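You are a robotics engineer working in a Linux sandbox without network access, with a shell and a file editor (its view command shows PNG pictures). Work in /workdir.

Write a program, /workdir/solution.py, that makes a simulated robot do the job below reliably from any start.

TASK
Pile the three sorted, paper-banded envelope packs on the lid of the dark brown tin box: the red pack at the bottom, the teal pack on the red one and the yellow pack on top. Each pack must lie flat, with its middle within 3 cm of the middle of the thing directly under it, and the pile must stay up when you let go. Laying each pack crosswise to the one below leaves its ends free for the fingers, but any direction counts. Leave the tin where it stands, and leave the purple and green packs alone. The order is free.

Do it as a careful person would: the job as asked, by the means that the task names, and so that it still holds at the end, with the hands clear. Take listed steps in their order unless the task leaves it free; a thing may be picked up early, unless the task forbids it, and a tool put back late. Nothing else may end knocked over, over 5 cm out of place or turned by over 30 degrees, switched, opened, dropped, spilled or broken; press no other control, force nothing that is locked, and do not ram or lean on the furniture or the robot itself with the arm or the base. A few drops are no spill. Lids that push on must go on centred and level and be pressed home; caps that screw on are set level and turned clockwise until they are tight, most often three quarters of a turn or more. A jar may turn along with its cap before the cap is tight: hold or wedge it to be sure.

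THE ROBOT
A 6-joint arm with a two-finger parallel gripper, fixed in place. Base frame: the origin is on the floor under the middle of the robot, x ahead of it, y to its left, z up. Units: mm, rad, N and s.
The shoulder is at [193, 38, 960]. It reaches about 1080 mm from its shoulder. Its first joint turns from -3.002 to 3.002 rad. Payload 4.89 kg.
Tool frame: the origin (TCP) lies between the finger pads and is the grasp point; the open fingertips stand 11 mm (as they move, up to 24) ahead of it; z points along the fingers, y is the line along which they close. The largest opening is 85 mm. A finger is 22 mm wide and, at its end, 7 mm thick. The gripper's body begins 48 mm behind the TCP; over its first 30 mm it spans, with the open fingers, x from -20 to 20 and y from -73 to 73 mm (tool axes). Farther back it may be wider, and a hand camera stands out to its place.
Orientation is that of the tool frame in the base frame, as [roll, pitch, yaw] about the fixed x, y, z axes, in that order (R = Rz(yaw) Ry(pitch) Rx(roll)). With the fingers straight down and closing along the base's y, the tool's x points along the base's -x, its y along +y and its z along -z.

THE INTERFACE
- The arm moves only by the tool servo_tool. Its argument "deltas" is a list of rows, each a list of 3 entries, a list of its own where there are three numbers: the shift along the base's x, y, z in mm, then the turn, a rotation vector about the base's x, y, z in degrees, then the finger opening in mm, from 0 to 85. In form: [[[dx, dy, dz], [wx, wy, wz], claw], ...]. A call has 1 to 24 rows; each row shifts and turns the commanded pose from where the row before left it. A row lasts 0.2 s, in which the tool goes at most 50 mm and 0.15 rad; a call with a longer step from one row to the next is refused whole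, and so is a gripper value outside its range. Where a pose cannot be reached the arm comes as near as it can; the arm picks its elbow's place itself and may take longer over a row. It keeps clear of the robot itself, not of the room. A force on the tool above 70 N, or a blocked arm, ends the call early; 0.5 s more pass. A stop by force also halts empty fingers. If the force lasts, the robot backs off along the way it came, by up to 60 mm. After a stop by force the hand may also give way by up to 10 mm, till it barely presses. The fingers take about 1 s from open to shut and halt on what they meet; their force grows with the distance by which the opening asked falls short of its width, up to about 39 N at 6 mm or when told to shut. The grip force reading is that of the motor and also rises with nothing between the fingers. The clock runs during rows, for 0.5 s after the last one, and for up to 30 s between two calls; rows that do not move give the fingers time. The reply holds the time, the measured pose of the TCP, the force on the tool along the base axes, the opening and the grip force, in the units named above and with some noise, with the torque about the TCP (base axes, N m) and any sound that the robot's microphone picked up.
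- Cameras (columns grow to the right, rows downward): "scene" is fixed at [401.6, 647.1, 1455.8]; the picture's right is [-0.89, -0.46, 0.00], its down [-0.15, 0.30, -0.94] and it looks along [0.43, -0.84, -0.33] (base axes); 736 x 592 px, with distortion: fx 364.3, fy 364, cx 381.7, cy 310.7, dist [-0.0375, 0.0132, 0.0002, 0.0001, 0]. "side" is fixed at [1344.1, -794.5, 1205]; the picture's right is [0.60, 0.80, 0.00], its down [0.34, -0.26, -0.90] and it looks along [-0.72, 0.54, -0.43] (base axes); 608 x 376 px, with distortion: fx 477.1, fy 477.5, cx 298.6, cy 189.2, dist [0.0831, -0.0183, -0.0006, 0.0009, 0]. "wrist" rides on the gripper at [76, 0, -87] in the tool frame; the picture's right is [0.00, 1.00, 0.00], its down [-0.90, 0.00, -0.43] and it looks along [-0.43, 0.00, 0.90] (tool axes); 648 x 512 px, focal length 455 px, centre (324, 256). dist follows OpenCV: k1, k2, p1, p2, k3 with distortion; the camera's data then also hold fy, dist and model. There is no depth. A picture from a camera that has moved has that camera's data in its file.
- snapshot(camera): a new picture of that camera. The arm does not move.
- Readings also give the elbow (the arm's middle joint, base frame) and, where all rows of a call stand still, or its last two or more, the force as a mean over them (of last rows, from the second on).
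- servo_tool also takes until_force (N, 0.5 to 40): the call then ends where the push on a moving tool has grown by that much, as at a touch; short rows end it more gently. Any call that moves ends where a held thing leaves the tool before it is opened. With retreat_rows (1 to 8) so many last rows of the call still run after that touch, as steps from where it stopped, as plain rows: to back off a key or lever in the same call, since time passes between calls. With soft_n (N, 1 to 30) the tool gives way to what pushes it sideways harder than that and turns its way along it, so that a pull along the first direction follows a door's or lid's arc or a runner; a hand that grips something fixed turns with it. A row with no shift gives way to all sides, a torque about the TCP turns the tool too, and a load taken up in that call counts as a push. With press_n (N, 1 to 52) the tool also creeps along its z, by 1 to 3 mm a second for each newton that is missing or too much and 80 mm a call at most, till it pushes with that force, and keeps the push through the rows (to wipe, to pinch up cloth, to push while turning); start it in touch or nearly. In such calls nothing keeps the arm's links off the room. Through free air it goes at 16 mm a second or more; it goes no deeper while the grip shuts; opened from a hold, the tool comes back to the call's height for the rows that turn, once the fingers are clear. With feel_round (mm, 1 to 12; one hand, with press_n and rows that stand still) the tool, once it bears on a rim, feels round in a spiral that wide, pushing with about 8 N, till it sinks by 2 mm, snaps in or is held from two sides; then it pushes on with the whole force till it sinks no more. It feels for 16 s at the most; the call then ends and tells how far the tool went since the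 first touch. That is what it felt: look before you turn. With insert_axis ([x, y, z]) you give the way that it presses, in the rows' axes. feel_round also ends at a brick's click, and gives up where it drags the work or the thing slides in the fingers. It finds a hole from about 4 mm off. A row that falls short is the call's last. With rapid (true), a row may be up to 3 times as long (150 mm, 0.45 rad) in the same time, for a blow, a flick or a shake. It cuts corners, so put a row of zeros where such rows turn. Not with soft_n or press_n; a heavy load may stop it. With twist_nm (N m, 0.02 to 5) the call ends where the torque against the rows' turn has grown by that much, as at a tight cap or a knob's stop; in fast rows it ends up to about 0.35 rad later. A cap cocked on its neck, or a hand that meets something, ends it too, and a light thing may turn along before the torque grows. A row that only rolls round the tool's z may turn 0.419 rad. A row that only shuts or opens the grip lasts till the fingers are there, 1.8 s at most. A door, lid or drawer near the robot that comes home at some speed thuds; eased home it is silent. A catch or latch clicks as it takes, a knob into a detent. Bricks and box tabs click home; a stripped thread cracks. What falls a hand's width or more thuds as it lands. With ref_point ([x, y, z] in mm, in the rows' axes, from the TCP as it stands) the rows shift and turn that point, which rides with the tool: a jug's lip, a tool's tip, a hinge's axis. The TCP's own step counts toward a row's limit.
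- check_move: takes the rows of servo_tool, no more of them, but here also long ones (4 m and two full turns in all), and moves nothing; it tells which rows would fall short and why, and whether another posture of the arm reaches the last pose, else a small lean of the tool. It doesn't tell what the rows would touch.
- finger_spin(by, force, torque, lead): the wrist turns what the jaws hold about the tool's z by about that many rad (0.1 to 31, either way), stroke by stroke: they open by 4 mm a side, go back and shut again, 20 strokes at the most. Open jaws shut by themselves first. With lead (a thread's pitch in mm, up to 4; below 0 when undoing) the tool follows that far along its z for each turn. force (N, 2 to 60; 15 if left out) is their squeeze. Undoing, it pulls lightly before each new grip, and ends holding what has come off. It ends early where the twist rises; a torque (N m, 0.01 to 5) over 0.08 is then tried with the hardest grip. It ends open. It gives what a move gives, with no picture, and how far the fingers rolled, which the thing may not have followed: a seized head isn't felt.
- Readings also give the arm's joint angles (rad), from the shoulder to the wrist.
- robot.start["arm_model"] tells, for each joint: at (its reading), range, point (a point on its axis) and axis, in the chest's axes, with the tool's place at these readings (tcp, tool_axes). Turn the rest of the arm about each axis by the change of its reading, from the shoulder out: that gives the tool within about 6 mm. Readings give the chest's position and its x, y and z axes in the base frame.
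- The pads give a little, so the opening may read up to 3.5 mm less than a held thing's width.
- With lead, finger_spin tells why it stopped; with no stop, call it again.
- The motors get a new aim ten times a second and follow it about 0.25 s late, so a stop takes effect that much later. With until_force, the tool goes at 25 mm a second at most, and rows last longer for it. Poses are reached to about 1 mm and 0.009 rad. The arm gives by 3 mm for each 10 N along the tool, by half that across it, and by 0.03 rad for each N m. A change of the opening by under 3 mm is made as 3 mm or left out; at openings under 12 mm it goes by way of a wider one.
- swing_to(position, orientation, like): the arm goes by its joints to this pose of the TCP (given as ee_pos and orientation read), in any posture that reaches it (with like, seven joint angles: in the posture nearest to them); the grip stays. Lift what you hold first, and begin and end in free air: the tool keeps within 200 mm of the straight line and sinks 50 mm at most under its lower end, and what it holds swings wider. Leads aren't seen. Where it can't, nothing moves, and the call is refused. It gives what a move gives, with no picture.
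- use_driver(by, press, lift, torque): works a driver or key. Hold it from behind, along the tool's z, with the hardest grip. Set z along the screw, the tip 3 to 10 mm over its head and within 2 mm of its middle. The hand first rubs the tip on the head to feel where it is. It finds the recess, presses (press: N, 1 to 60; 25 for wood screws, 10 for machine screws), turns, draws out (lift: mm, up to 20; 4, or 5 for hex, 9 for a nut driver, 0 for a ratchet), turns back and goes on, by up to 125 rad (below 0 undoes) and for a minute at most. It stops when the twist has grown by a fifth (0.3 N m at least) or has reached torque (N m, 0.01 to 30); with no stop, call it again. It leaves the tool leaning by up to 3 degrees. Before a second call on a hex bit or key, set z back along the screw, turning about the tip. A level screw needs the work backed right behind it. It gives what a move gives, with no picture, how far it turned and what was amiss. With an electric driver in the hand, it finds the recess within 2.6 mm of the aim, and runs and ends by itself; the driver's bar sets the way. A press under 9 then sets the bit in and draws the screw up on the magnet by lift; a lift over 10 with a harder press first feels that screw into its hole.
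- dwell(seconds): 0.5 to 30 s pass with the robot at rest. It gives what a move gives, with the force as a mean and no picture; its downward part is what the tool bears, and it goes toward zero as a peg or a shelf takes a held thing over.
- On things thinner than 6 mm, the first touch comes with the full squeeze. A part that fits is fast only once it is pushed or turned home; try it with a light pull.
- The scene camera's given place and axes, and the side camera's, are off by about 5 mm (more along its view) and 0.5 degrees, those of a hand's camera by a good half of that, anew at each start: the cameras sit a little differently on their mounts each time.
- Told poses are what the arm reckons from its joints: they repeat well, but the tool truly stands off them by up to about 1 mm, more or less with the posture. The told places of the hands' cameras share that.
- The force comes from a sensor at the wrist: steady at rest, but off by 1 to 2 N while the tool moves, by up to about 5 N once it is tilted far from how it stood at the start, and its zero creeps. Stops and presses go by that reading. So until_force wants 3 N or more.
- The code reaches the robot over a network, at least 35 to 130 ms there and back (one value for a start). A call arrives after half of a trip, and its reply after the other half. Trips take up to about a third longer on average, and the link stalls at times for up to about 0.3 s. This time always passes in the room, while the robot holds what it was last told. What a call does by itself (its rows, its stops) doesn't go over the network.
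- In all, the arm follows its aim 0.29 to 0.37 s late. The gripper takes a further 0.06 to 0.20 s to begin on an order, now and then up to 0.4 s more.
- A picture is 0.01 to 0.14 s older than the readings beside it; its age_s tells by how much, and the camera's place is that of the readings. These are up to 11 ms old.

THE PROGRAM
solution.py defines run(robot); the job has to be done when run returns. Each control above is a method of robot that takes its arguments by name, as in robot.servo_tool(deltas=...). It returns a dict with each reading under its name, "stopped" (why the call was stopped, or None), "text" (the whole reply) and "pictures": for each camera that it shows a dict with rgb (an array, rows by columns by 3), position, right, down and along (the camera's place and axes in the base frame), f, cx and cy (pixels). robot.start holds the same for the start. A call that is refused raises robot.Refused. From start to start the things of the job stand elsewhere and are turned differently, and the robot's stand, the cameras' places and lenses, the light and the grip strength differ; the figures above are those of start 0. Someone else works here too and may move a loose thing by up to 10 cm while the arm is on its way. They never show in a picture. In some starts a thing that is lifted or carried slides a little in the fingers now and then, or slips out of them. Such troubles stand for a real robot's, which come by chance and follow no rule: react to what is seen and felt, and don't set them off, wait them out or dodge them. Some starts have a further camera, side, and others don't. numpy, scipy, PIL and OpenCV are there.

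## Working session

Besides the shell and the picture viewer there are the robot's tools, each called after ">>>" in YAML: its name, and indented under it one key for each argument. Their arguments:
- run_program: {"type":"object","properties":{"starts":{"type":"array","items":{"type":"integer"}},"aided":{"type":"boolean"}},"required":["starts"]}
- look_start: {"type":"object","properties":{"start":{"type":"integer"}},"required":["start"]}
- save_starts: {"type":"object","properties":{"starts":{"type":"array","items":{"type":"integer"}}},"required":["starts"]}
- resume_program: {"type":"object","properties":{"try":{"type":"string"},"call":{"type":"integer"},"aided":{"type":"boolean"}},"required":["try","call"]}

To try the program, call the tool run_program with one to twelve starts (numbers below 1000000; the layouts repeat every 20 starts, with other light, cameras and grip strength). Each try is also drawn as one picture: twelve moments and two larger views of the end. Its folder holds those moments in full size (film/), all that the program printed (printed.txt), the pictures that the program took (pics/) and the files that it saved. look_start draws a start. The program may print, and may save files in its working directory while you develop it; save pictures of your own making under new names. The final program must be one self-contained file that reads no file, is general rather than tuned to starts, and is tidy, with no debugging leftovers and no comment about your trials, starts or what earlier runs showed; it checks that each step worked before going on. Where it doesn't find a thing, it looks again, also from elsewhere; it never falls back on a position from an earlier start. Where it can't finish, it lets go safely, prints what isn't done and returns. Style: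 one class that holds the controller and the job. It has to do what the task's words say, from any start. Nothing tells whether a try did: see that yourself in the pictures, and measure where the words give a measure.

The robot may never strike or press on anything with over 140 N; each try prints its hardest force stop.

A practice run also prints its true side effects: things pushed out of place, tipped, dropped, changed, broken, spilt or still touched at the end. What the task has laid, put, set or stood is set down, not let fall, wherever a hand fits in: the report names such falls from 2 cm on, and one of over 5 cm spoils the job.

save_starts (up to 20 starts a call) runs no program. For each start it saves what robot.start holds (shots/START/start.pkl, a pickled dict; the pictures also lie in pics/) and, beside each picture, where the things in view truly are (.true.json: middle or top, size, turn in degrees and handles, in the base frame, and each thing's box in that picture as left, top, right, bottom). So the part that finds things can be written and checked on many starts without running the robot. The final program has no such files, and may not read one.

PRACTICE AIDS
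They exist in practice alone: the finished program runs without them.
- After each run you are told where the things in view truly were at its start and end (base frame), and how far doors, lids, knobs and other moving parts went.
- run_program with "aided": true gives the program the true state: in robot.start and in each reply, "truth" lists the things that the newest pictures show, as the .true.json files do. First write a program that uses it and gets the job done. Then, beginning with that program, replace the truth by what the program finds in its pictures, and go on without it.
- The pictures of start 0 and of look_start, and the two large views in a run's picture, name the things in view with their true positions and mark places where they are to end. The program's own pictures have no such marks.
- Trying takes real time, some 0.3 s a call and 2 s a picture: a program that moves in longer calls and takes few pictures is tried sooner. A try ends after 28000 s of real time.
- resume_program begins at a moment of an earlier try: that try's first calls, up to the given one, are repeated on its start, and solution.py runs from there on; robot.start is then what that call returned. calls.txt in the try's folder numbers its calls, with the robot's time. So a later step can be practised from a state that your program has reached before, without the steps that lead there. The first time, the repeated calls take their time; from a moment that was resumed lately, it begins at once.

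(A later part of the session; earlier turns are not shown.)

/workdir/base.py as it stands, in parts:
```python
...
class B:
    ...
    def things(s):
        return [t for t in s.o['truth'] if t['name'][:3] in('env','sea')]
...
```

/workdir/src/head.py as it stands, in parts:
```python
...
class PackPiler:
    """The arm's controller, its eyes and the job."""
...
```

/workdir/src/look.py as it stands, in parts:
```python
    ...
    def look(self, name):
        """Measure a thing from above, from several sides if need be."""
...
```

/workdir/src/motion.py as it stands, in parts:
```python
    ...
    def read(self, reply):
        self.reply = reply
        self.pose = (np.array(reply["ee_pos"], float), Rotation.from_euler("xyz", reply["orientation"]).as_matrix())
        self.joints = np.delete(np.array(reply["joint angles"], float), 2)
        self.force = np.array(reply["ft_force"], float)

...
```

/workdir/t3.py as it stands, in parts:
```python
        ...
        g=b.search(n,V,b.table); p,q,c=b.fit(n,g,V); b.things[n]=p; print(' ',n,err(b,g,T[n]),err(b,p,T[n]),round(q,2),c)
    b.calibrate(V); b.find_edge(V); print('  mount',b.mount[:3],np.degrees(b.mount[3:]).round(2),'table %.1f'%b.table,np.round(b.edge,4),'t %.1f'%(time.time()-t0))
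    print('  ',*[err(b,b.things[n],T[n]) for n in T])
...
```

```bash
cd /workdir && cat src/plan.py src/job.py; cat off.py t8.py
```

```text
    # ------------------------------------------------------------------ planning

    def level_joints(self, hands, back=0.0, up=0.0):
        """Joint angles for rows of level hand poses [x, y, z, heading], drawn back and raised by so much."""
        return self.inverse(hands[..., :3] - back * self.along(hands[..., 3]) + up * self.UP, self.level(hands[..., 3]), self.LEVEL)

    def pinches(self, name, pose):
        """The level hand poses that can pinch an overhanging pack, and what speaks against each."""
        x, y, heading = (a.ravel() for a in np.meshgrid(np.arange(-52, 53, 3.25), np.arange(-34.5, 35, 3.45),
                                                        np.radians(np.arange(-75, 41, 7.5))))
        depth = np.minimum(self.PACK[0] / 2 - np.abs(x), self.PACK[1] / 2 - np.abs(y))
        tips = self.placed(np.stack([x, y, np.full(x.shape, self.PACK[2] / 2)], -1), pose)
        hands = np.column_stack([tips - self.tip(self.PACK[2]) * self.along(heading), heading])
        keep = (depth < 28) & (self.inland(tips) < -12)
        hands, depth = hands[keep], depth[keep]
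        keep = self.clearance(self.level_joints(hands), self.PACK[2], {name: pose}, pads=False) > 2
        hands, depth = hands[keep], depth[keep]
        ways = [self.level_joints(hands, back, up) for back, up in ((0, 0), (self.STAND_OFF, 0), (self.STAND_OFF, 80), (0, 80))]
        gap = np.min([self.clearance(joints, self.REACHING, self.others(name)) for joints in ways], axis=0)
        bend = np.abs(np.array(ways)[..., 4]).min(0)
        cost = 1.2 * np.maximum(26 - depth, 0) + np.maximum(18 - gap, 0) + 15 * np.maximum(0.6 - bend, 0)
        return hands[gap > 8], cost[gap > 8]

    def plan_laying(self, name, support, holds, headings, costs):
        """Of these ways to hold a pack, the best one to lay it on the support: cost, its number and the hand's pose."""
        place, size = self.things[support], self.size(support)
        number, heading = (a.ravel() for a in np.meshgrid(np.arange(len(holds)), np.radians(np.arange(-90, 46, 5))))
        finger = np.array([[self.tip(self.PACK[2]) - back, s * wide, 0] for back, wide in ((0, 11), (45, 15)) for s in (-1, 1)])
        corners = self.turned(finger - holds[number, None, :3], heading[:, None])
        sides = self.along(place[3] + np.arange(4) * np.pi / 2)
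        shifts = np.maximum(size[[0, 1, 0, 1]] / 2 + self.FINGER_GAP - (corners @ sides.T).min(1), 0)
        offset = shifts.min(1)
        centres = place[:3] + size[2] * self.UP + offset[:, None] * sides[shifts.argmin(1)]
        hands = np.column_stack([centres - self.turned(holds[number, :3], heading), heading])
        cost = costs[number] + 0.4 * offset + np.maximum(offset - 11, 0) + 2 * np.abs(heading - headings[number])
        best = np.flatnonzero((offset < self.ALLOWED + 8) & np.isfinite(self.level_joints(hands)[:, 0]))
        best = best[np.argsort(cost[best])[:1500]]
        ways = [self.level_joints(hands[best], back, up) for back, up in ((0, 0), (self.STAND_OFF, 0), (0, self.HOVER), (self.STAND_OFF, 90))]
        gap = np.min([self.clearance(joints, self.RELEASING, self.others(name), load=False) for joints in ways], axis=0)
        bend = np.abs(np.array(ways)[..., 4]).min(0)
        cost = np.where(gap > 2.5, cost[best] + np.maximum(8 - gap, 0) + 15 * np.maximum(0.6 - bend, 0), np.inf)
        if not np.isfinite(cost).any():
            return np.inf, None, None
        return cost.min(), number[best[cost.argmin()]], hands[best[cost.argmin()]]

    def plan_transfer(self, name, pose, support):
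        """The best pinch of a pack in this pose for laying it on the support: its cost and the hand's pose."""
        hands, costs = self.pinches(name, pose)
        cost, number, _ = self.plan_laying(name, support, self.relative(hands, pose), hands[:, 3], costs)
        return cost, None if number is None else hands[number]

    def tracks(self, name, things):
        """For each place along the table's edge, the best free track of two legs that a pack can slide there on."""
        pose, cells = self.things[name], self.cells(self.table + 8)
        gaps = [self.CELL * cv2.distanceTransform(1 - self.clutter, cv2.DIST_L2, 5)]
        gaps += [self.box_distance(cells, place, self.size(other)) for other, place in things.items()]
        footprint = (self.stencil(self.PACK, pose[3])[1] <= 0).astype(np.uint8)
        room = cv2.erode(np.min(gaps, axis=0).astype(np.float32), footprint)

        offset, heading = self.edge
        inset = np.clip(np.abs(self.along(pose[3] - heading)) @ self.PACK / 2 - 46, 16, 30)
        along_edge = self.along(heading + np.pi / 2)[:2]
        stations = (offset + inset) * self.along(heading)[:2] + (pose[:2] @ along_edge + np.arange(-700, 701, 25))[:, None] * along_edge
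        bends = pose[:2] + np.array(list(itertools.product(range(-360, 41, 40), range(-320, 321, 40))))
        bends = np.vstack([pose[:2], bends[self.inland(bends) > inset + 40]])
        shares = np.linspace(0, 1, 25)[:, None]
        first = pose[:2] + shares * (bends - pose[:2])[:, None]
        second = bends[:, None, None] + shares * (stations - bends[:, None])[:, :, None]
        points = np.concatenate([np.broadcast_to(first[:, None], second.shape), second], 2).reshape(-1, 50, 2)
        gap = np.nan_to_num(self.sample(room, ((points - cells[0, 0, :2]) / self.CELL)[..., ::-1]), nan=-50)
        steps = np.linalg.norm(np.diff(points, axis=1, prepend=points[:, :1]), axis=-1)
        free = (gap >= np.minimum(gap[:, :1] - 3 + 0.06 * steps.cumsum(1), 10)).all(1)
        cost = np.where(free, (steps * (1 + np.maximum(35 - gap, 0) / 8)).sum(1) / 40, np.inf).reshape(len(bends), -1)
        tracks = [(cost[bend, i], np.array([pose[:2], bends[bend], stations[i]])) for i, bend in enumerate(cost.argmin(0))]
        return sorted((track for track in tracks if np.isfinite(track[0])), key=lambda track: track[0])

    def plan_press(self, name, track):
        """How to press on a pack all along a track: the grasp point at the touch and the tool's axes, or None."""
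        pose = self.things[name]
        outward = np.degrees(np.arctan2(pose[1] - self.shoulder[1], pose[0] - self.shoulder[0]))
        stances = [(heading, 0, 0) for heading in range(-180, 180, 30)]
        stances += [(outward + turn, tilt, roll) for turn in range(-80, 81, 20) for tilt, roll in ((15, 0), (15, 180), (30, 0), (28, 180), (40, 0))]
        heading, tilt, roll, x, y = np.array([(*np.radians(stance), x, y) for stance in stances for x in (-15, 0, 20) for y in (-10, 0, 10)]).T
        axes = self.frame(heading, tilt, roll)
        # The fingertips bear on the pack with their lower edge.
        bearing = self.tip(self.PRESSING) * axes[..., 2] - 11 * np.sign(np.round(axes[:, 2:, 0], 3)) * axes[..., 0]
        spot = np.stack([pose[0] + x, pose[1] + y, np.full(x.shape, self.top(name))], -1)
        tips = spot[:, None] + np.array([-1, 1])[:, None] * (self.PRESSING / 2 + 4) * axes[:, None, :, 1]
        cost = 6 * tilt + np.hypot(x, y) / 6
        keep = (self.box_distance(tips, pose - [0, 0, 100, 0], self.PACK + [0, 0, 300]) < -10).all(1)
        keep &= (self.inland(tips[..., :2] + track[-1] - track[0]) > 12).all(1)
        shifts = np.vstack([np.linspace(a, b, 8) for a, b in zip(track, track[1:])]) - track[0]
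        shifts = np.vstack([[(0, 0, 110), (0, 0, 55)], np.pad(shifts, ((0, 0), (0, 1))), [(*shifts[-1], 60)]])
        points, axes, cost = (spot - bearing)[keep], axes[keep], cost[keep]
        joints = self.inverse(points[:, None] + shifts, axes[:, None], self.UPRIGHT)
        gap = self.clearance(joints.reshape(-1, 6), self.PRESSING, self.others(name)).reshape(joints.shape[:2])
        usable = (gap.min(1) > 9) & (np.abs(np.diff(joints, axis=1)).max((1, 2)) < 1.0)
        if not usable.any():
            return None
        cost = cost + np.maximum(14 - gap, 0).mean(1) + np.abs(joints[:, 0, 5]) / 3 + 10 * np.maximum(0.7 - joints[:, 0, 2], 0)
        best = np.argmin(np.where(usable, cost, np.inf))
        return points[best], axes[best]

    def plan_slide(self, name, appraise):
        """The cheapest way to slide a pack to the edge, given what each place there costs: track and press, or None."""
        best, plan = np.inf, None
        for cost, track in self.tracks(name, self.others(name)):
            if cost + 8 >= best:
                break
            cost += appraise(np.append(track[-1], self.things[name][2:]))
            if cost < best and (press := self.plan_press(name, track)):
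                best, plan = cost, (track, *press)
        return plan

    # ------------------------------------------------------------------- the job

    @staticmethod
    def called(name):
        return "the tin" if name == "tin" else f"the {name} pack"

    def touch(self, height, reach):
        """Feel downward for a surface that the hand should meet at this height; False if there is none in reach."""
        point = self.aim[0] * [1, 1, 0]
        if not self.line(point + (height + reach) * self.UP, until_force=5):
            return True
        self.rest()
        self.unloaded = self.force[2]
        return not self.line(point + (height - 0.7 * reach) * self.UP, step=reach / 14, until_force=4.5)

    def drag(self, goal):
        """Move the pressing fingers to a place, keeping their pressure even."""
        start = self.aim[0][:2]
        for point in np.linspace(start, goal, int(np.linalg.norm(goal - start) / 70) + 2)[1:]:
            self.rest()
            height = self.aim[0][2] + np.clip((self.force[2] - self.unloaded - 5.5) / 3, -2.0, 2.0)
            self.line(np.append(self.aim[0][:2], height))
            self.require(self.line(np.append(point, height), step=12), "the hand was stopped while sliding a pack")

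    def follow_pack(self, name, expected):
        """Note where the pack under the hand is now."""
        pose = self.glimpse(name, np.append(expected, self.things[name][2:]), self.snap())
        self.require(pose is not None, f"{self.called(name)} is not under the fingers")
        self.things[name] = np.array([*pose[:2], self.things[name][2], pose[3]])

    def learn_height(self, error):
        """Correct the table's height, which the pictures cannot tell from the camera's place along the fingers."""
        self.table += error
        self.mount[:3] -= error * np.array([0.0, -0.43, 0.9])
        self.things = {name: pose + [0, 0, error, 0] for name, pose in self.things.items()}
        self.table_felt = True

    def slide(self, name, track, point, axes):
        """Press on a pack and slide it along a track until it overhangs the table's edge."""
        self.opening = self.PRESSING
        above = point + 110 * self.UP
        self.require(self.travel(self.inverse(above, axes, self.UPRIGHT)[0]) and self.settle(above, axes),
                     f"the arm could not get over {self.called(name)}")
        touched = self.touch(point[2], 8.0 if self.table_felt else 14.0)
        error = self.pose[0][2] - point[2]
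        self.require(touched and error < (5 if self.table_felt else 12), f"{self.called(name)} was not felt where it was seen")
        self.follow_pack(name, track[0])
        self.require(np.linalg.norm(self.things[name][:2] - track[0]) < 10, f"{self.called(name)} has been moved")
        if not self.table_felt:
            self.learn_height(error)
        last_leg = track[2] - track[1]
        short = track[2] - last_leg * min(1.0, 30 / max(np.linalg.norm(last_leg), 1.0))
        for goal in (track[1], short, track[2]):
            if np.linalg.norm(goal - self.things[name][:2]) > 4:
                self.drag(self.aim[0][:2] + goal - self.things[name][:2])
                if goal is track[2]:
                    self.line(self.aim[0] + 60 * self.UP)
                self.follow_pack(name, goal)
        self.line(np.append(self.aim[0][:2], point[2] + 60))

    def bring_to_edge(self, name, support):
        """Slide a pack to the handiest place at the edge; False if another had to be slid out of its way instead."""
        plan = self.plan_slide(name, lambda pose: self.plan_transfer(name, pose, support)[0])
        if plan:
            self.slide(name, *plan)
            return True
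        for other in self.ORDER[self.ORDER.index(name) + 1:]:
            tracks = self.tracks(name, {n: pose for n, pose in self.others(name).items() if n != other})
            if other in self.things and tracks:
                lane = tracks[0][1][1:, 1]
                plan = self.plan_slide(other, lambda pose: 0 if np.abs(pose[1] - lane).min() > 220 else np.inf)
                if plan:
                    self.slide(other, *plan)
                    return False
        raise RuntimeError(f"there is no free way to slide {self.called(name)} to the table's edge")

    def hand(self):
        """The level hand's measured pose: x, y, z and heading."""
        return np.append(self.pose[0], np.arctan2(self.pose[1][1, 2], self.pose[1][0, 2]))

    def go_level(self, hand, back=0.0, up=0.0):
        """Take the level hand through free air to a pose, drawn back and raised by so much."""
        joints = self.level_joints(hand, back, up)[0]
        return np.isfinite(joints[0]) and self.travel(joints) and self.settle(
            hand[:3] - back * self.along(hand[3]) + up * self.UP, self.level(hand[3]))

    def gripping(self):
        return self.PACK[2] - 5 < self.reply["grip_width"] < self.PACK[2] + 3

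    def take(self, hold):
        """Count a pack that lies like this in the level hand as part of the hand."""
        rim = self.placed(self.outline(self.PACK) + self.PACK[2] / 2 * self.UP, hold)
        self.held = np.column_stack([rim @ self.level(0.0), np.full(len(rim), self.PACK[2] / 2)])

    def seen_hold(self, name, expected):
        """How the camera sees the pack lie in the hand, or None."""
        view = self.snap()
        pose = self.glimpse(name, self.compose(self.hand(), expected), view)
        return None if pose is None else self.relative(self.hand(), pose)

    def pinch(self, name, hand):
        """Pinch an overhanging pack and lift it. Gives its pose in the hand, as it is and as the camera sees it."""
        self.opening = self.REACHING
        self.require(self.go_level(hand, self.STAND_OFF), f"the arm could not get in front of {self.called(name)}")
        self.require(self.line(hand[:3], step=5, until_force=5), f"the fingers met something at {self.called(name)}")
        self.grip(0.0)
        self.rest(2)
        self.require(self.gripping(), f"the fingers missed {self.called(name)}")
        hold = self.relative(self.hand(), self.things[name])
        hold[2] = -self.PACK[2] / 2
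        seen = self.seen_hold(name, hold)
        self.require(seen is not None and np.linalg.norm(seen[:2] - hold[:2]) < 12, f"{self.called(name)} is not held as planned")
        self.take(hold)
        self.origin = hand
        del self.things[name]
        self.line(hand[:3] + 15 * self.UP, step=5)
        self.line(hand[:3] + 70 * self.UP, step=15)
        self.require(self.gripping(), f"{self.called(name)} slipped out of the fingers")
        return hold, seen

    def let_go(self):
        """Open the level hand a little, draw it back and raise it."""
        self.held = None
        self.grip(max(self.opening, self.RELEASING))
        self.rest(2)
        self.line(self.aim[0] - self.STAND_OFF * self.aim[1][:, 2], step=8)
        self.line(self.aim[0] + 90 * self.UP)

    def lay(self, name, support, hold, seen):
        """Carry the held pack to the pile and set it down on the support."""
        for _ in range(4):
            hand = self.plan_laying(name, support, hold[None], self.hand()[3:], np.zeros(1))[2]
            self.require(hand is not None, f"{self.called(name)} cannot be laid as it is held")
            arrived = self.go_level(hand, up=self.HOVER)
            self.require(self.gripping(), f"{self.called(name)} slipped out of the fingers")
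            self.require(arrived, "the arm could not get over the pile")
            now = self.seen_hold(name, seen)
            self.require(now is not None, f"{self.called(name)} has shifted in the fingers")
            if np.linalg.norm(now[:2] - seen[:2]) < 3:
                break
            hold, seen = hold + (now - seen) * [1, 1, 0, 1], now
            self.take(hold)
        touched = self.touch(hand[2], 10.0)
        self.require(self.gripping(), f"{self.called(name)} slipped out of the fingers")
        self.require(touched and abs(self.pose[0][2] - hand[2]) < 4, f"{self.called(name)} did not come to lie on {self.called(support)}")
        self.things[name] = np.array([*self.compose(self.hand(), hold)[:2], self.top(support), hand[3] + hold[3]])
        self.let_go()

    def back_off(self):
        """After trouble: lay back what the hand holds, and get the hand clear."""
        if self.held is not None and self.gripping():
            self.line(np.append(self.aim[0][:2], self.aim[0][2] + 25))
            if self.go_level(self.origin, up=60):
                self.touch(self.origin[2], 10.0)
                self.let_go()
        elif self.held is None and abs(self.pose[1][2, 2]) < 0.2:
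            self.let_go()
        else:
            self.held = None
            self.line(np.append(self.aim[0][:2], max(self.aim[0][2], self.table + 200)))

    def pile(self):
        """What lies in the pile in the right order, from the tin up."""
        pile = ["tin"] if "tin" in self.things else []
        for name in self.ORDER:
            if not pile or name not in self.things or abs(self.things[name][2] - self.top(pile[-1])) > 4:
                break
            pile.append(name)
        return pile

    def offset(self, name, support):
        return np.linalg.norm(self.things[name][:2] - self.things[support][:2])

    def advance(self):
        """Take the next step toward the finished pile; True if it stands finished."""
        pile = self.pile()
        self.require(pile, "the tin was not found")
        support = pile[-1]
        self.look(support)
        if len(pile) > len(self.ORDER):
            return True
        name = self.ORDER[len(pile) - 1]
        self.require(name in self.things, f"{self.called(name)} was not found")
        if self.bring_to_edge(name, support):
            hand = self.plan_transfer(name, self.things[name], support)[1]
            self.require(hand is not None, f"{self.called(name)} cannot be pinched where it lies")
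            self.lay(name, support, *self.pinch(name, hand))
        return False

    def run(self):
        for attempt in range(14):
            try:
                self.survey(attempt)
                if self.advance():
                    break
            except (RuntimeError, self.robot.Refused) as trouble:
                print(f"Starting this step anew: {trouble}.")
                self.back_off()
        pile = self.pile()
        for support, name in zip(pile, pile[1:]):
            print(f"{name} on {support}: {self.offset(name, support):.0f} mm off centre")


def run(robot):
    PackPiler(robot).run()
import util,numpy as np,cv2,time,types
from util import loadpic,pics,truth,load
from scipy.spatial.transform import Rotation
def make(start,parts=('head','motion','vision')):
    ns={}; exec(compile(''.join(open(f'/workdir/src/{p}.py').read() for p in parts),'sol','exec'),ns)
    class Rb:
        def snapshot(self,camera): return {'pictures':{'wrist':self.pic}}
    r=Rb(); r.start=load(start%20); return ns['PackPiler'](r)
CAM=np.array([[0,1,0],[-0.9029,0,-0.4298],[-0.4298,0,0.9029]])
def view(b,f,g=85.):
    p=loadpic(f); A=np.array([p['right'],p['down'],p['along']]); R=A.T@CAM
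    b.pose=(p['position']-R@b.LENS,R); b.reply={'grip_width':g}; b.robot.pic=p
    b.rest=lambda *a:True; v=b.snap(); v.rgb=p['rgb']; return v
def draw(b,v,n,p,crop=True,reach=3.):
    m=cv2.resize(np.ascontiguousarray((255*(v.rgb/255.)**.7).astype('u1')),None,fx=2,fy=2,interpolation=cv2.INTER_CUBIC)
    t=b.trace(n,p,v,reach)
    if t is None: return cv2.resize(m,(520,520))
    P=b.project(v,b.placed(t.points,p))[0]
    for a,c,f in zip(P,t.pixels,t.found):
        cv2.circle(m,tuple((2*a+.5).round().astype(int)),2,(0,255,0) if f else (255,0,0),-1)
        if f: cv2.circle(m,tuple((2*c+.5).round().astype(int)),1,(255,0,255),-1)
    if not crop: return m
    c=(P.min(0)+P.max(0)).astype(int); h=int(np.ptp(P,axis=0).max())+40
    return cv2.resize(cv2.getRectSubPix(m,(2*h,2*h),tuple(map(float,c))),(520,520),interpolation=cv2.INTER_AREA)
def show(ims,c=3):
    while len(ims)%c: ims.append(ims[0]*0)
    cv2.imwrite('/workdir/v/a.png',np.vstack([np.hstack(ims[k:k+c]) for k in range(0,len(ims),c)])[...,::-1])
def ready(s,parts=('head','motion','vision')):
    b=make(s,parts); fs=pics(f'runs/009_start{s}'); V=[view(b,f) for f in fs[:5]]; b.balance(V); b.find_edge(V)
    b.things=truth(s); b.calibrate(V); return b,fs,V
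from off import *
import sys,off
np.set_printoptions(precision=0,suppress=True,linewidth=220)
ALL=('head','motion','vision','look','plan','job')
EDGE={i:548. for i in (3,10,12,14,18)}
for s in eval(sys.argv[1]):
    b=make(s,ALL); b.things=truth(s); b.edge=(EDGE.get(s,597.),0.); b.basket=np.array([b.edge[0]+403,245.])
    c=b.cells(735.); b.clutter=((np.linalg.norm(c[...,:2]-b.basket,axis=-1)<125)|(c[...,0]>1090)|(c[...,1]<-800)|(c[...,1]>480)).astype('u1')
    sup='tin'; print('LAYOUT',s,'tin',b.things['tin'][:2],round(np.degrees(b.things['tin'][3])))
    for n in b.ORDER:
        t0=time.time(); plan=b.plan_slide(n,lambda p:b.plan_transfer(n,p,sup)[0])
        if plan is None: print('  ',n,'NO PLAN',b.things[n][:2],len(b.tracks(n,b.others(n)))); break
        tr,pt,ax=plan; b.things[n][:2]=tr[-1]; cost,hand=b.plan_transfer(n,b.things[n],sup)
        hold=b.relative(hand,b.things[n]); c2,_,lay=b.plan_laying(n,sup,hold[None],hand[3:],np.zeros(1))
        tipl=b.relative(b.things[n],np.append(hand[:3]+24*b.along(hand[3]),0))[:2]
        gap=b.clearance(b.level_joints(lay),25,b.others(n))[0]
        b.things[n]=b.compose(lay,hold)
        print('  ',n,*tr,'tilt %.0f'%np.degrees(np.arccos(-ax[2,2])),'| pinch h %.0f'%np.degrees(hand[3]),'tip',tipl,'cost %.1f'%cost,'| lay h %.0f'%np.degrees(lay[3]),'rel yaw %.0f'%np.degrees(b.half_turn(b.things[n][3]-b.things[sup][3])),'off %.1f gap %.1f'%(b.offset(n,sup),gap),'t %.1f'%(time.time()-t0)); sup=n
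```

```bash
cd /workdir && cat mk.sh util.py sheet.py; ls runs; cat shots/0/pics/*wrist*.true.json | head -40; cat src/probe.py
```

```text
sed "/^if __name__/,\$d" kin.py > solution.py; cat base.py $1 >> solution.py
import cv2,numpy as np,pickle,json
def proj(p,P):
    d=np.asarray(P,float)-np.asarray(p['position'])
    z=d@np.asarray(p['along']); x=d@np.asarray(p['right'])/z; y=d@np.asarray(p['down'])/z
    r2=x*x+y*y
    ok=z>1
    if 'dist' in p and p['dist'] is not None:
        k1,k2,p1,p2,k3=p['dist']; s=1+k1*r2+k2*r2**2+k3*r2**3
        x,y=x*s+2*p1*x*y+p2*(r2+2*x*x), y*s+p1*(r2+2*y*y)+2*p2*x*y
        ok&=r2<3
    u=p['f']*x+p['cx']; v=p.get('fy',p['f'])*y+p['cy']
    return np.where(ok,u,-1e4),np.where(ok,v,-1e4)
def top(p,z,x0=500,x1=1300,y0=-900,y1=600,s=2):
    X,Y=np.meshgrid(np.arange(x1,x0,-s),np.arange(y1,y0,-s),indexing='ij')
    u,v=proj(p,np.stack([X,Y,np.full(X.shape,z)],-1))
    return cv2.remap(p['rgb'],u.astype('f4'),v.astype('f4'),cv2.INTER_CUBIC)
def load(i): return pickle.load(open(f'/workdir/shots/{i}/start.pkl','rb'))
def loadpic(f):
    p=json.load(open(f.replace('.png','.json'))); p['rgb']=cv2.imread(f)[...,::-1].copy(); 
    for k in('position','right','down','along'): p[k]=np.array(p[k])
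    return p
import glob,ast,re
NAMES=['red','tin','teal','yellow']
def truth(start):
    T=json.load(open(f'/workdir/shots/{start%20}/pics/000_scene.true.json'))['things']
    T=[t for t in T if t['name'][:3] in('env','sea')]
    return {n:np.array(t['centre'][:2]+[735,np.radians(t['yaw'])]) for n,t in zip(NAMES,T)}
def pics(d): return [f for f in sorted(glob.glob(d+'/pics/*wrist.png')) if '/000_' not in f]
import cv2,glob,numpy as np,sys
fs=[]
for a in sys.argv[2:]: fs+=sorted(glob.glob(a))
fs=[f for f in fs if '/000_' not in f]
c=int(sys.argv[1]); w=min(648,1600//c); h=w*512//648
ims=[]
for f in fs:
    m=cv2.resize(cv2.imread(f),(w,h),interpolation=cv2.INTER_AREA); cv2.putText(m,f.split('/')[1][:16]+' '+f.split('/')[-1][:9],(3,14),0,.45,(0,255,0),1); ims.append(m)
while len(ims)%c: ims.append(ims[0]*0)
cv2.imwrite('v/a.png',np.vstack([np.hstack(ims[k:k+c]) for k in range(0,len(ims),c)]))
002_start0
003_start0
004_start0
005_start0
006_start0
007_start0
008_start0
009_start21
009_start23
009_start26
009_start27
009_start31
009_start34
010_start0
{"time_s": 0.0, "things": [{"name": "envelope pack", "centre": [905.0, -206.0, 743.0], "size": [146.0, 111.0, 16.0], "yaw": 0.0, "tilt": 0, "foot_top_z": [735.0, 751.0]}, {"name": "sealed keepsake tin", "centre": [800.0, -364.0, 782.0], "size": [150.0, 100.0, 95.0], "yaw": -111.0, "tilt": 0, "foot_top_z": [735.0, 830.0], "box": [282, 479, 408, 512]}, {"name": "envelope pack", "centre": [729.0, -634.0, 743.0], "size": [146.0, 111.0, 16.0], "yaw": 0.0, "tilt": 0, "foot_top_z": [735.0, 751.0], "box": [88, 435, 176, 512]}, {"name": "envelope pack", "centre": [834.0, 47.0, 743.0], "size": [146.0, 111.0, 16.0], "yaw": 0.0, "tilt": 0, "foot_top_z": [735.0, 751.0]}]}def run(robot):
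    import re,json
    b=PackPiler(robot); b.edge=(595.,0.)
    b.line([b.pose[0][0],b.pose[0][1],1150])
    q=b.inverse(np.array([600,-200,950.]),b.level(-.5),-1)[0]; print(b.travel(q))
    out=[]
    for x in (440,490,540):
      for h in (-60,-45,-30,-15,0,15,30):
        for y in range(-700,401,50):
            R=b.level(np.radians(h)); P=np.array([x,y,743.]); j=b.inverse(P,R,-1)[0]
            if np.isnan(j[0]): continue
            c=float(b.clearance(j,16)[0])
            W=P-242*R[:,2]
            if W[0]>370 or abs(W[1])>420: continue
            up=b.inverse(P+[0,0,150],R,-1)[0]
            if np.isnan(up[0]): continue
            way=np.vstack([np.linspace(b.joints,up,5)[1:],j]); p,a,_=b.forward(way)
            t=robot.check_move(deltas=b.rows(p,a,16))['text']
            out.append((x,y,h,c,j.tolist(),t))
    json.dump(out,open('probe.json','w')); print(len(out))
```

```bash
cd /workdir && cat > src/dev.py <<'EOF'


# ---- development logging (not part of the final program)
import pickle, time, traceback
np.set_printoptions(precision=1, suppress=True, linewidth=200)
LOG = open("log.txt", "w")
def say(*a):
    print(*a, file=LOG, flush=True)
def fmt(a):
    if isinstance(a, np.ndarray):
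        if a.shape == (4,): return "[%.1f %.1f %.1f %.1fd]" % (*a[:3], np.degrees(a[3]))
        if a.shape == (3, 3): return "R"
        if a.shape == (6,): return "q" + str(np.round(a, 2).tolist())
        return str(a).replace("\n", "") if a.size < 10 else "arr"
    if isinstance(a, (tuple, list)): return "(" + ", ".join(fmt(x) for x in a[:5]) + ")"
    if isinstance(a, SimpleNamespace): return "v%s" % getattr(a, "num", "")
    if isinstance(a, float): return "%.2f" % a
    return str(a)[:40] if not callable(a) else "f"
class Spy:
    def __init__(s, robot): s.r = robot; s.start = robot.start; s.Refused = robot.Refused; s.n = 0; s.shots = 0; s.truth = None
    def __getattr__(s, name):
        def call(**k):
            s.n += 1
            r = getattr(s.r, name)(**k)
            if name == "snapshot":
                s.shots += 1
                if r.get("truth"):
                    t = r["truth"]; t = t["things"] if isinstance(t, dict) else t
                    s.truth = [x for x in t if x["name"][:3] in ("env", "sea")]
                    say("      #%d pic%d truth" % (s.n, s.shots), " | ".join("%s %s y%.0f t%.0f" % (x["name"][:3], np.array(x["centre"]).astype(int), x["yaw"], x["tilt"]) for x in s.truth))
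                else: say("      #%d pic%d" % (s.n, s.shots))
            else:
                say("      #%d %s t%.1f n%d pos%s F%s w%.1f %s %s" % (s.n, name[:5], r["time"], len(k.get("deltas", [])), np.array(r["ee_pos"]), np.array(r["ft_force"]), r["grip_width"], r["stopped"] or "", " ".join(l for l in r["text"].splitlines() if "ound" in l or "thud" in l)[:100]))
            return r
        return call
def wrap(name):
    f = getattr(PackPiler, name)
    def g(self, *a, **k):
        big = name in ("survey", "slide", "pinch", "lay", "back_off", "look", "nudge", "bring_to_edge")
        if big:
            say(">>", name, *map(fmt, a))
            st = {k: v for k, v in self.__dict__.items() if k not in ("robot", "reply")}
            pickle.dump(st, open("state_%03d_%s.pkl" % (self.robot.n, name), "wb"))
        t = time.process_time()
        r = f(self, *a, **k)
        say("  <", name, *map(fmt, a), "->", fmt(r), "cpu %.1f" % (time.process_time() - t))
        if name == "survey":
            say("   things", {n: fmt(p) for n, p in self.things.items()}, "edge", fmt(self.edge), "table %.1f" % self.table, "basket", self.basket, "mount", np.round(self.mount, 3).tolist())
        return r
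    setattr(PackPiler, name, g)
for n in "survey slide pinch lay back_off look nudge bring_to_edge fit touch plan_slide seen_hold learn_height travel".split():
    if hasattr(PackPiler, n): wrap(n)
_snap = PackPiler.snap
def snap(self):
    v = _snap(self); v.num = self.robot.shots
    st = {k: x for k, x in self.__dict__.items() if k not in ("robot", "reply", "clutter")}; st["grip"] = self.reply["grip_width"]; st["truth"] = self.robot.truth
    pickle.dump(st, open("pic_%03d.pkl" % v.num, "wb"))
    return v
PackPiler.snap = snap
_req = PackPiler.require
def req(c, t):
    if not c: say("!!", t)
    _req(c, t)
PackPiler.require = staticmethod(req)
def run(robot):
    b = PackPiler(Spy(robot)); b.run(); print("time", b.reply["time"], "calls", b.robot.n, "pics", b.robot.shots)
EOF
cat > mk.sh <<'EOF'
#!/bin/sh
cd /workdir/src && cat head.py motion.py vision.py look.py plan.py job.py $1 > ../solution.py && python3 -m py_compile ../solution.py
EOF
chmod +x mk.sh; ./mk.sh dev.py
```

```text
(no output)
```

>>> run_program:
  starts: [0]
  aided: true

```text
start 0: the program ran to its end; ended at 846 s after 459 calls; force stops 0; side effects: none; picture: runs/011_start0/film.png
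truly, at the start (base frame, mm): envelope pack middle [905.0, -206.0, 743.0], turned 0.0 degrees; sealed keepsake tin middle [800.0, -364.0, 782.0], turned -111.0 degrees; envelope pack middle [729.0, -634.0, 743.0], turned 0.0 degrees; envelope pack middle [834.0, 47.0, 743.0], turned 0.0 degrees
truly, at the end (base frame, mm): envelope pack middle [626.0, -156.0, 743.0], turned 1.0 degrees; sealed keepsake tin middle [800.0, -364.0, 782.0], turned -111.0 degrees; envelope pack middle [729.0, -634.0, 743.0], turned 0.0 degrees; envelope pack middle [834.0, 47.0, 743.0], turned 0.0 degrees
truly, parts that move: turning tool caddy basket turns from 0 (shut) to 360 (open) degrees: -0 at the start, -0 to -0 on the way, -0 at the end
Starting this step anew: the arm could not get in front of the red pack.
Starting this step anew: the arm could not get in front of the red pack.
Starting this step anew: the arm could not get in front of the red pack.
Starting this step anew: the arm could not get in front of the red pack.
Starting this step anew: the arm could not get in front of the red pack.
Starting this step anew: the arm could not get in front of the red pack.
Starting this step anew: the arm could not get in front of the red pack.
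Starting this step anew: the arm could not get in front of the red pack.
Starting this step anew: the arm could not get in front of the red pack.
Starting this step anew: the arm could not get in front of the red pack.
Starting this step anew: the arm could not get in front of the red pack.
Starting this step anew: the arm could not get in front of the red pack.
Starting this step anew: the arm could not get in front of the red pack.
Starting this step anew: the arm could not get in front of the red pack.
time 845.7 calls 459 pics 101
```

```bash
cd /workdir; ls runs/011_start0 | head -20; sed -n 1,150p runs/011_start0/log.txt | cut -c1-260
```

```text
calls.txt
film
film.png
log.txt
pic_001.pkl
pic_002.pkl
pic_003.pkl
pic_004.pkl
pic_005.pkl
pic_006.pkl
pic_007.pkl
pic_008.pkl
pic_009.pkl
pic_010.pkl
pic_011.pkl
pic_012.pkl
pic_013.pkl
pic_014.pkl
pic_015.pkl
pic_016.pkl
>> survey 0
      #1 servo t2.8 n10 pos[ 540.3 -479.9 1189.9] F[-0.5  0.3 -0.4] w85.2  
  < travel q[-0.98, 0.45, 0.9, 1.34, 1.57, -0.69] -> True cpu 0.0
      #2 servo t3.7 n1 pos[ 540.1 -480.1 1190. ] F[-0.9  0.2 -0.4] w85.2  
      #3 pic1 truth env [ 905 -206  743] y0 t0 | sea [ 800 -364  782] y-111 t0 | env [ 729 -634  743] y0 t0 | env [834  47 743] y0 t0
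      #4 servo t6.6 n9 pos[ 679.8 -300.1 1099.6] F[ 0.  -0.1  0.4] w85.2  
  < travel q[-0.65, 0.45, 1.13, 1.57, 1.57, 0.58] -> True cpu 0.0
      #5 servo t7.6 n1 pos[ 679.8 -300.2 1099.7] F[-0.1 -0.2  0.2] w85.2  
      #6 pic2 truth env [ 905 -206  743] y0 t0 | sea [ 800 -364  782] y-111 t0 | env [ 729 -634  743] y0 t0 | env [834  47 743] y0 t0
      #7 servo t10.8 n11 pos[ 620.1 -149.8 1190.8] F[-0.1  0.  -0.3] w85.2  
  < travel q[-0.49, 0.18, 1.25, 1.43, 1.57, -0.49] -> True cpu 0.0
      #8 servo t11.8 n1 pos[ 620.2 -150.  1190.6] F[0.1 0.1 0. ] w85.2  
      #9 pic3 truth env [ 905 -206  743] y0 t0 | sea [ 800 -364  782] y-111 t0 | env [ 729 -634  743] y0 t0 | env [834  47 743] y0 t0
      #10 servo t14.9 n11 pos[ 680.1  -49.9 1139.5] F[ 0.1 -0.3 -0.1] w85.2  
  < travel q[-0.3, 0.28, 1.26, 1.54, 1.57, -1.52] -> True cpu 0.0
      #11 servo t15.8 n1 pos[ 680.   -50.  1139.6] F[-0.2 -0.2  0. ] w85.2  
      #12 pic4 truth env [ 905 -206  743] y0 t0 | sea [ 800 -364  782] y-111 t0 | env [ 729 -634  743] y0 t0 | env [834  47 743] y0 t0
      #13 servo t19.0 n11 pos[ 619.6  170.5 1189.8] F[0.1 0.  0.3] w85.2  
  < travel q[0.06, 0.19, 1.24, 1.43, 1.57, 0.06] -> True cpu 0.0
      #14 servo t20.0 n1 pos[ 619.5  170.4 1189.9] F[-0.2 -0.1  0.5] w85.2  
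      #15 pic5 truth env [ 905 -206  743] y0 t0 | sea [ 800 -364  782] y-111 t0 | env [ 729 -634  743] y0 t0 | env [834  47 743] y0 t0
  < fit tin [800.0 -360.0 735.0 67.5d] (v1, v2, v3, v4, v5) -> ([798.7 -361.3 735.0 69.6d], 0.83, 95) cpu 0.1
  < fit red [904.0 -204.0 735.0 0.0d] (v1, v2, v3, v4, v5) -> ([902.9 -205.2 735.0 0.1d], 0.84, 254) cpu 0.1
  < fit teal [728.0 -632.0 735.0 0.0d] (v1, v2, v3, v4, v5) -> ([727.3 -632.9 735.0 -0.1d], 0.86, 166) cpu 0.0
  < fit yellow [832.0 48.0 735.0 0.0d] (v1, v2, v3, v4, v5) -> ([831.7 47.0 735.0 0.2d], 0.94, 249) cpu 0.0
  < fit red [905.6 -206.5 732.8 0.1d] (v1, v2, v3, v4, v5) -> ([905.6 -206.4 732.8 0.1d], 0.99, 300) cpu 0.1
  < fit teal [728.9 -635.4 732.8 -0.1d] (v1, v2, v3, v4, v5) -> ([728.8 -635.3 732.8 -0.1d], 0.95, 182) cpu 0.0
  < fit yellow [834.4 47.0 732.8 0.1d] (v1, v2, v3, v4, v5) -> ([834.5 47.1 732.8 0.1d], 0.97, 256) cpu 0.0
  < fit tin [801.4 -363.3 732.8 69.3d] (v1, v2, v3, v4, v5) -> ([801.0 -363.3 732.8 69.4d], 0.86, 99) cpu 0.1
  < survey 0 -> None cpu 2.2
   things {'tin': '[801.0 -363.3 732.8 69.4d]', 'red': '[905.6 -206.4 732.8 0.1d]', 'teal': '[728.8 -635.3 732.8 -0.1d]', 'yellow': '[834.5 47.1 732.8 0.1d]'} edge (597.97, 0.00) table 732.8 basket [1000.  232.] mount [2.047, 0.251, 0.194, -0.003, -0.004, 0.00
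>> look tin
      #16 servo t26.2 n16 pos[ 793.  -339.2 1065.5] F[0.3 0.6 0.2] w85.2  
  < travel q[-0.6, 0.81, 0.62, 1.43, 1.57, 0.64] -> True cpu 0.0
      #17 servo t27.1 n1 pos[ 793.  -339.1 1065.5] F[0.7 0.5 0. ] w85.2  
      #18 pic6 truth env [ 905 -206  743] y0 t0 | sea [ 800 -364  782] y-111 t0 | env [ 729 -634  743] y0 t0 | env [834  47 743] y0 t0
  < fit tin [801.0 -363.3 732.8 69.4d] (v6) -> ([799.9 -363.1 732.8 69.3d], 0.90, 43) cpu 0.0
  < look tin -> None cpu 0.1
>> bring_to_edge red tin
  < plan_slide red f -> ([[ 905.6 -206.4] [ 825.6 -166.4] [ 625.1 -156.5]], [ 905.6 -206.4  764.9], R) cpu 0.5
>> slide red [[ 905.6 -206.4] [ 825.6 -166.4] [ 625.1 -156.5]] [ 905.6 -206.4  764.9] R
      #19 servo t30.8 n11 pos[ 905.3 -206.1  874.8] F[0.1 0.2 0. ] w70.5  
  < travel q[-0.39, 1.06, 0.64, 1.7, 1.57, -0.39] -> True cpu 0.0
      #20 servo t31.9 n1 pos[ 905.5 -206.6  875.1] F[-0.3  0.3  0.1] w70.5  
      #21 servo t36.5 n4 pos[ 905.6 -206.8  778.8] F[ 0.  -0.1  0.4] w70.5  
      #22 servo t37.8 n3 pos[ 905.5 -206.8  778.8] F[0.1 0.3 0.2] w70.5  
      #23 servo t41.8 n24 pos[ 906.  -206.8  766.9] F[0.3 0.  1.3] w70.5 stopped in row 17: the force on the tool changed by as much as was asked; the commanded pose now lies on the row's line, as far along as the tool got 
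  < touch 764.94 14.00 -> True cpu 0.0
      #24 servo t42.8 n1 pos[ 906.  -206.8  766.9] F[-0.4 -0.1  0.9] w70.5  
      #25 pic7 truth env [ 905 -206  743] y0 t0 | sea [ 800 -364  782] y-111 t0 | env [ 729 -634  743] y0 t0 | env [834  47 743] y0 t0
  < fit red [905.6 -206.4 732.8 0.1d] (v7) -> ([904.9 -206.3 732.1 0.1d], 1.00, 80) cpu 0.0
  < learn_height 1.96 -> None cpu 0.0
      #26 servo t44.4 n3 pos[ 906.  -206.8  766.9] F[-0.3 -0.1  0.9] w70.5  
      #27 servo t45.4 n1 pos[ 906.  -206.8  766.8] F[-1.3  0.7  3.6] w70.5  
      #28 servo t47.1 n4 pos[ 866.2 -186.9  766.8] F[ 1.8 -0.9  3.9] w70.5  
      #29 servo t48.6 n3 pos[ 866.2 -186.9  766.8] F[ 1.9 -0.7  4.4] w70.5  
      #30 servo t49.6 n1 pos[ 866.2 -186.9  766.8] F[ 2.1 -0.7  4. ] w70.5  
      #31 servo t51.1 n4 pos[ 826.9 -167.2  766.8] F[ 2.1 -0.9  4.2] w70.5  
      #32 servo t52.1 n1 pos[ 826.8 -167.2  766.8] F[ 2.7 -0.7  4.4] w70.5  
      #33 pic8 truth env [ 830 -168  743] y1 t0 | sea [ 800 -364  782] y-111 t0 | env [ 729 -634  743] y0 t0 | env [834  47 743] y0 t0
  < fit red [825.6 -166.4 734.8 0.1d] (v8) -> ([829.2 -168.3 734.0 0.5d], 1.00, 81) cpu 0.0
      #34 servo t53.7 n3 pos[ 826.8 -167.2  766.8] F[ 2.3 -0.4  3.9] w70.5  
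      #35 servo t54.7 n1 pos[ 826.8 -167.1  766.7] F[ 1.3 -1.4  5.4] w70.8  
      #36 servo t56.5 n5 pos[ 769.  -162.7  766.5] F[ 3.  -0.9  6.4] w70.8  
      #37 servo t57.8 n3 pos[ 769.  -162.7  766.5] F[ 3.3 -0.8  6.9] w70.8  
      #38 servo t58.8 n1 pos[ 768.9 -162.8  766.7] F[ 2.7 -0.3  5.1] w70.5  
      #39 servo t60.6 n5 pos[ 711.7 -159.   766.7] F[2.8 0.  4.4] w70.5  
      #40 servo t62.0 n3 pos[ 711.7 -159.   766.7] F[ 2.3 -0.2  4.4] w70.5  
      #41 servo t63.0 n1 pos[ 711.7 -159.1  766.6] F[2.4 0.9 6.3] w70.8  
      #42 servo t64.8 n5 pos[ 653.6 -156.2  766.5] F[3.6 0.1 6.6] w70.8  
      #43 servo t65.7 n1 pos[ 653.5 -156.3  766.5] F[3.4 0.1 6.5] w70.8  
      #44 pic9 truth env [ 662 -158  743] y1 t0 | sea [ 800 -364  782] y-111 t0 | env [ 729 -634  743] y0 t0 | env [834  47 743] y0 t0
  < fit red [655.1 -158.0 734.8 0.5d] (v9) -> ([661.4 -158.0 733.9 0.8d], 0.97, 76) cpu 0.0
      #45 servo t67.3 n3 pos[ 653.5 -156.3  766.5] F[3.4 0.2 6.2] w70.8  
      #46 servo t68.2 n1 pos[ 653.5 -156.3  766.5] F[3.3 0.3 6.8] w70.8  
      #47 servo t69.8 n4 pos[ 616.6 -154.   766.7] F[ 2.5 -0.6  6. ] w70.8  
      #48 servo t70.8 n1 pos[ 616.5 -154.   766.7] F[ 2.8 -0.8  5.7] w70.8  
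      #49 pic10 truth env [ 626 -156  743] y1 t0 | sea [ 800 -364  782] y-111 t0 | env [ 729 -634  743] y0 t0 | env [834  47 743] y0 t0
  < fit red [625.1 -156.5 734.8 0.8d] (v10) -> ([625.5 -156.1 733.9 0.7d], 1.00, 78) cpu 0.0
      #50 servo t72.3 n3 pos[ 615.9 -154.2  824.7] F[ 0.2  0.2 -0.1] w70.5  
  < slide red [[ 905.6 -206.4] [ 825.6 -166.4] [ 625.1 -156.5]] [ 905.6 -206.4  764.9] R -> None cpu 0.4
  < bring_to_edge red tin -> True cpu 0.8
>> pinch red [557.2 -110.9 742.8 -37.5d]
      #51 servo t77.5 n21 pos[ 554.9  -52.2 1113.4] F[-4.3  0.5 -2. ] w44.5  
  < travel q[-0.8, 0.1, 1.7, 1.0, 0.7, 1.0] -> True cpu 0.0
      #52 swing t80.1 n0 pos[ 711.2 -212.3 1330.4] F[-3.7 -0.2 -4.4] w44.5  
  < travel q[-0.26, 0.91, 2.49, 1.83, -1.97, 1.57] -> False cpu 0.1
!! the arm could not get in front of the red pack
>> back_off
      #53 servo t81.2 n1 pos[ 711.2 -212.1 1330.4] F[-3.7 -0.3 -4.2] w44.5  
  < back_off -> None cpu 0.0
>> survey 1
      #54 servo t83.0 n2 pos[ 711.1 -212.2 1331.7] F[-4.1 -0.6 -4.5] w85.2  
  < travel q[-0.8, 0.1, 1.7, 1.0, -0.7, 1.0] -> True cpu 0.0
      #55 swing t85.5 n0 pos[ 555.1  -51.7 1113.1] F[-4.2  0.6 -1.3] w85.2  
      #56 servo t90.1 n19 pos[ 539.9 -444.3 1180.2] F[-0.3  0.6  0. ] w85.2  
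  < travel q[-0.95, 0.37, 1.03, 1.4, 1.57, -0.47] -> True cpu 0.0
      #57 servo t91.1 n1 pos[ 540.2 -444.1 1179.8] F[-0.4  0.  -0.5] w85.2  
      #58 pic11 truth env [ 626 -156  743] y1 t0 | sea [ 800 -364  782] y-111 t0 | env [ 729 -634  743] y0 t0 | env [834  47 743] y0 t0
      #59 servo t93.4 n7 pos[ 674.8 -305.8 1109.3] F[-0.1 -0.5 -0.2] w85.2  
  < travel q[-0.66, 0.44, 1.11, 1.55, 1.57, 0.53] -> True cpu 0.0
      #60 servo t94.4 n1 pos[ 674.6 -306.2 1109.5] F[-0.2 -0.8 -0.1] w85.2  
      #61 pic12 truth env [ 626 -156  743] y1 t0 | sea [ 800 -364  782] y-111 t0 | env [ 729 -634  743] y0 t0 | env [834  47 743] y0 t0
      #62 servo t97.3 n10 pos[ 621.2 -187.5 1197.9] F[-0.3 -0.6 -0.2] w85.2  
  < travel q[-0.55, 0.21, 1.19, 1.41, 1.57, -0.53] -> True cpu 0.0
      #63 servo t98.3 n1 pos[ 621.3 -187.8 1197.7] F[-0.5 -0.4 -0.6] w85.2  
      #64 pic13 truth env [ 626 -156  743] y1 t0 | sea [ 800 -364  782] y-111 t0 | env [ 729 -634  743] y0 t0 | env [834  47 743] y0 t0
      #65 servo t101.4 n11 pos[ 675.1  -26.9 1134.3] F[ 0.1 -0.8  0.1] w85.2  
  < travel q[-0.26, 0.26, 1.3, 1.56, 1.57, -1.5] -> True cpu 0.0
      #66 servo t102.4 n1 pos[ 675.1  -26.9 1134.3] F[-0.3 -0.6  0.2] w85.2  
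      #67 pic14 truth env [ 626 -156  743] y1 t0 | sea [ 800 -364  782] y-111 t0 | env [ 729 -634  743] y0 t0 | env [834  47 743] y0 t0
      #68 servo t105.3 n10 pos[ 609.2  162.6 1180.9] F[-0.2 -0.9  0.1] w85.2  
  < travel q[0.05, 0.16, 1.3, 1.46, 1.57, -0.05] -> True cpu 0.0
      #69 servo t106.3 n1 pos[ 609.3  162.4 1181. ] F[ 0.  -1.   0.1] w85.2  
      #70 pic15 truth env [ 626 -156  743] y1 t0 | sea [ 800 -364  782] y-111 t0 | env [ 729 -634  743] y0 t0 | env [834  47 743] y0 t0
  < fit red [625.5 -156.1 734.8 0.7d] (v11, v12, v13, v14, v15) -> ([625.1 -155.9 734.8 0.7d], 0.99, 255) cpu 0.1
  < fit teal [728.8 -635.3 734.8 -0.1d] (v11, v12, v13, v14, v15) -> ([728.8 -636.3 734.8 -0.2d], 0.96, 209) cpu 0.1
  < fit yellow [834.5 47.1 734.8 0.1d] (v11, v12, v13, v14, v15) -> ([834.5 47.0 734.8 0.2d], 0.99, 274) cpu 0.1
  < fit tin [799.9 -363.1 734.8 69.3d] (v11, v12, v13, v14, v15) -> ([800.9 -363.4 734.8 69.3d], 0.86, 111) cpu 0.1
  < survey 1 -> None cpu 0.9
   things {'tin': '[800.9 -363.4 734.8 69.3d]', 'red': '[625.1 -155.9 734.8 0.7d]', 'teal': '[728.8 -636.3 734.8 -0.2d]', 'yellow': '[834.5 47.0 734.8 0.2d]'} edge (597.98, 0.00) table 734.8 basket [992. 236.] mount [2.047, 1.092, -1.567, -0.003, -0.004, 0.001
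>> look tin
      #71 servo t111.1 n16 pos[ 788.2 -341.5 1067.4] F[-0.4 -0.5  0.6] w85.2  
  < travel q[-0.6, 0.8, 0.64, 1.44, 1.57, 0.46] -> True cpu 0.0
      #72 servo t112.1 n1 pos[ 787.8 -340.6 1067. ] F[0.2 0.1 0.3] w85.2  
      #73 pic16 truth env [ 626 -156  743] y1 t0 | sea [ 800 -364  782] y-111 t0 | env [ 729 -634  743] y0 t0 | env [834  47 743] y0 t0
  < fit tin [800.9 -363.4 734.8 69.3d] (v16) -> ([799.6 -363.2 734.8 69.5d], 1.00, 48) cpu 0.0
  < look tin -> None cpu 0.1
>> bring_to_edge red tin
  < plan_slide red f -> ([[ 625.1 -155.9] [ 625.1 -155.9] [ 625.7 -155.9]], [ 625.1 -155.9  766.9], R) cpu 0.5
>> slide red [[ 625.1 -155.9] [ 625.1 -155.9] [ 625.7 -155.9]] [ 625.1 -155.9  766.9] R
      #74 servo t115.8 n11 pos[ 624.7 -155.8  876.8] F[ 0.  -0.7  0. ] w70.5  
  < travel q[-0.5, 0.38, 1.84, 2.22, 1.57, -0.5] -> True cpu 0.0
      #75 servo t116.8 n1 pos[ 625.6 -155.8  877. ] F[-0.1 -0.3  0.1] w70.5  
      #76 servo t121.7 n4 pos[ 625.8 -156.3  774.8] F[ 0.  -0.5  0.5] w70.5  
      #77 servo t123.0 n3 pos[ 625.8 -156.3  775.2] F[-0.3 -0.5  0.5] w70.5  
      #78 servo t127.3 n24 pos[ 626.2 -156.1  766.9] F[-0.1 -0.8  1.4] w70.5 stopped in row 18: the force on the tool changed by as much as was asked; the commanded pose now lies on the row's line, as far along as the tool got 
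  < touch 766.90 8.00 -> True cpu 0.0
      #79 servo t128.3 n1 pos[ 626.2 -156.1  766.9] F[-0.2 -0.2  1. ] w70.5  
      #80 pic17 truth env [ 626 -156  743] y1 t0 | sea [ 800 -364  782] y-111 t0 | env [ 729 -634  743] y0 t0 | env [834  47 743] y0 t0
  < fit red [625.1 -155.9 734.8 0.7d] (v17) -> ([625.0 -155.5 734.3 0.9d], 0.98, 81) cpu 0.0
      #81 servo t129.6 n2 pos[ 625.9 -155.8  826.8] F[-0.4 -0.4  0.1] w70.5  
  < slide red [[ 625.1 -155.9] [ 625.1 -155.9] [ 625.7 -155.9]] [ 625.1 -155.9  766.9] R -> None cpu 0.1
  < bring_to_edge red tin -> True cpu 0.6
>> pinch red [556.6 -110.5 742.8 -37.5d]
      #82 servo t134.9 n21 pos[ 555.3  -51.9 1113.8] F[-4.2 -0.3 -1.7] w44.5  
  < travel q[-0.8, 0.1, 1.7, 1.0, 0.7, 1.0] -> True cpu 0.0
      #83 swing t137.4 n0 pos[ 711.  -212.5 1330.4] F[-3.9 -0.1 -4.8] w44.5  
  < travel q[-0.25, 0.91, 2.49, 1.83, -1.97, 1.57] -> False cpu 0.1
!! the arm could not get in front of the red pack
```

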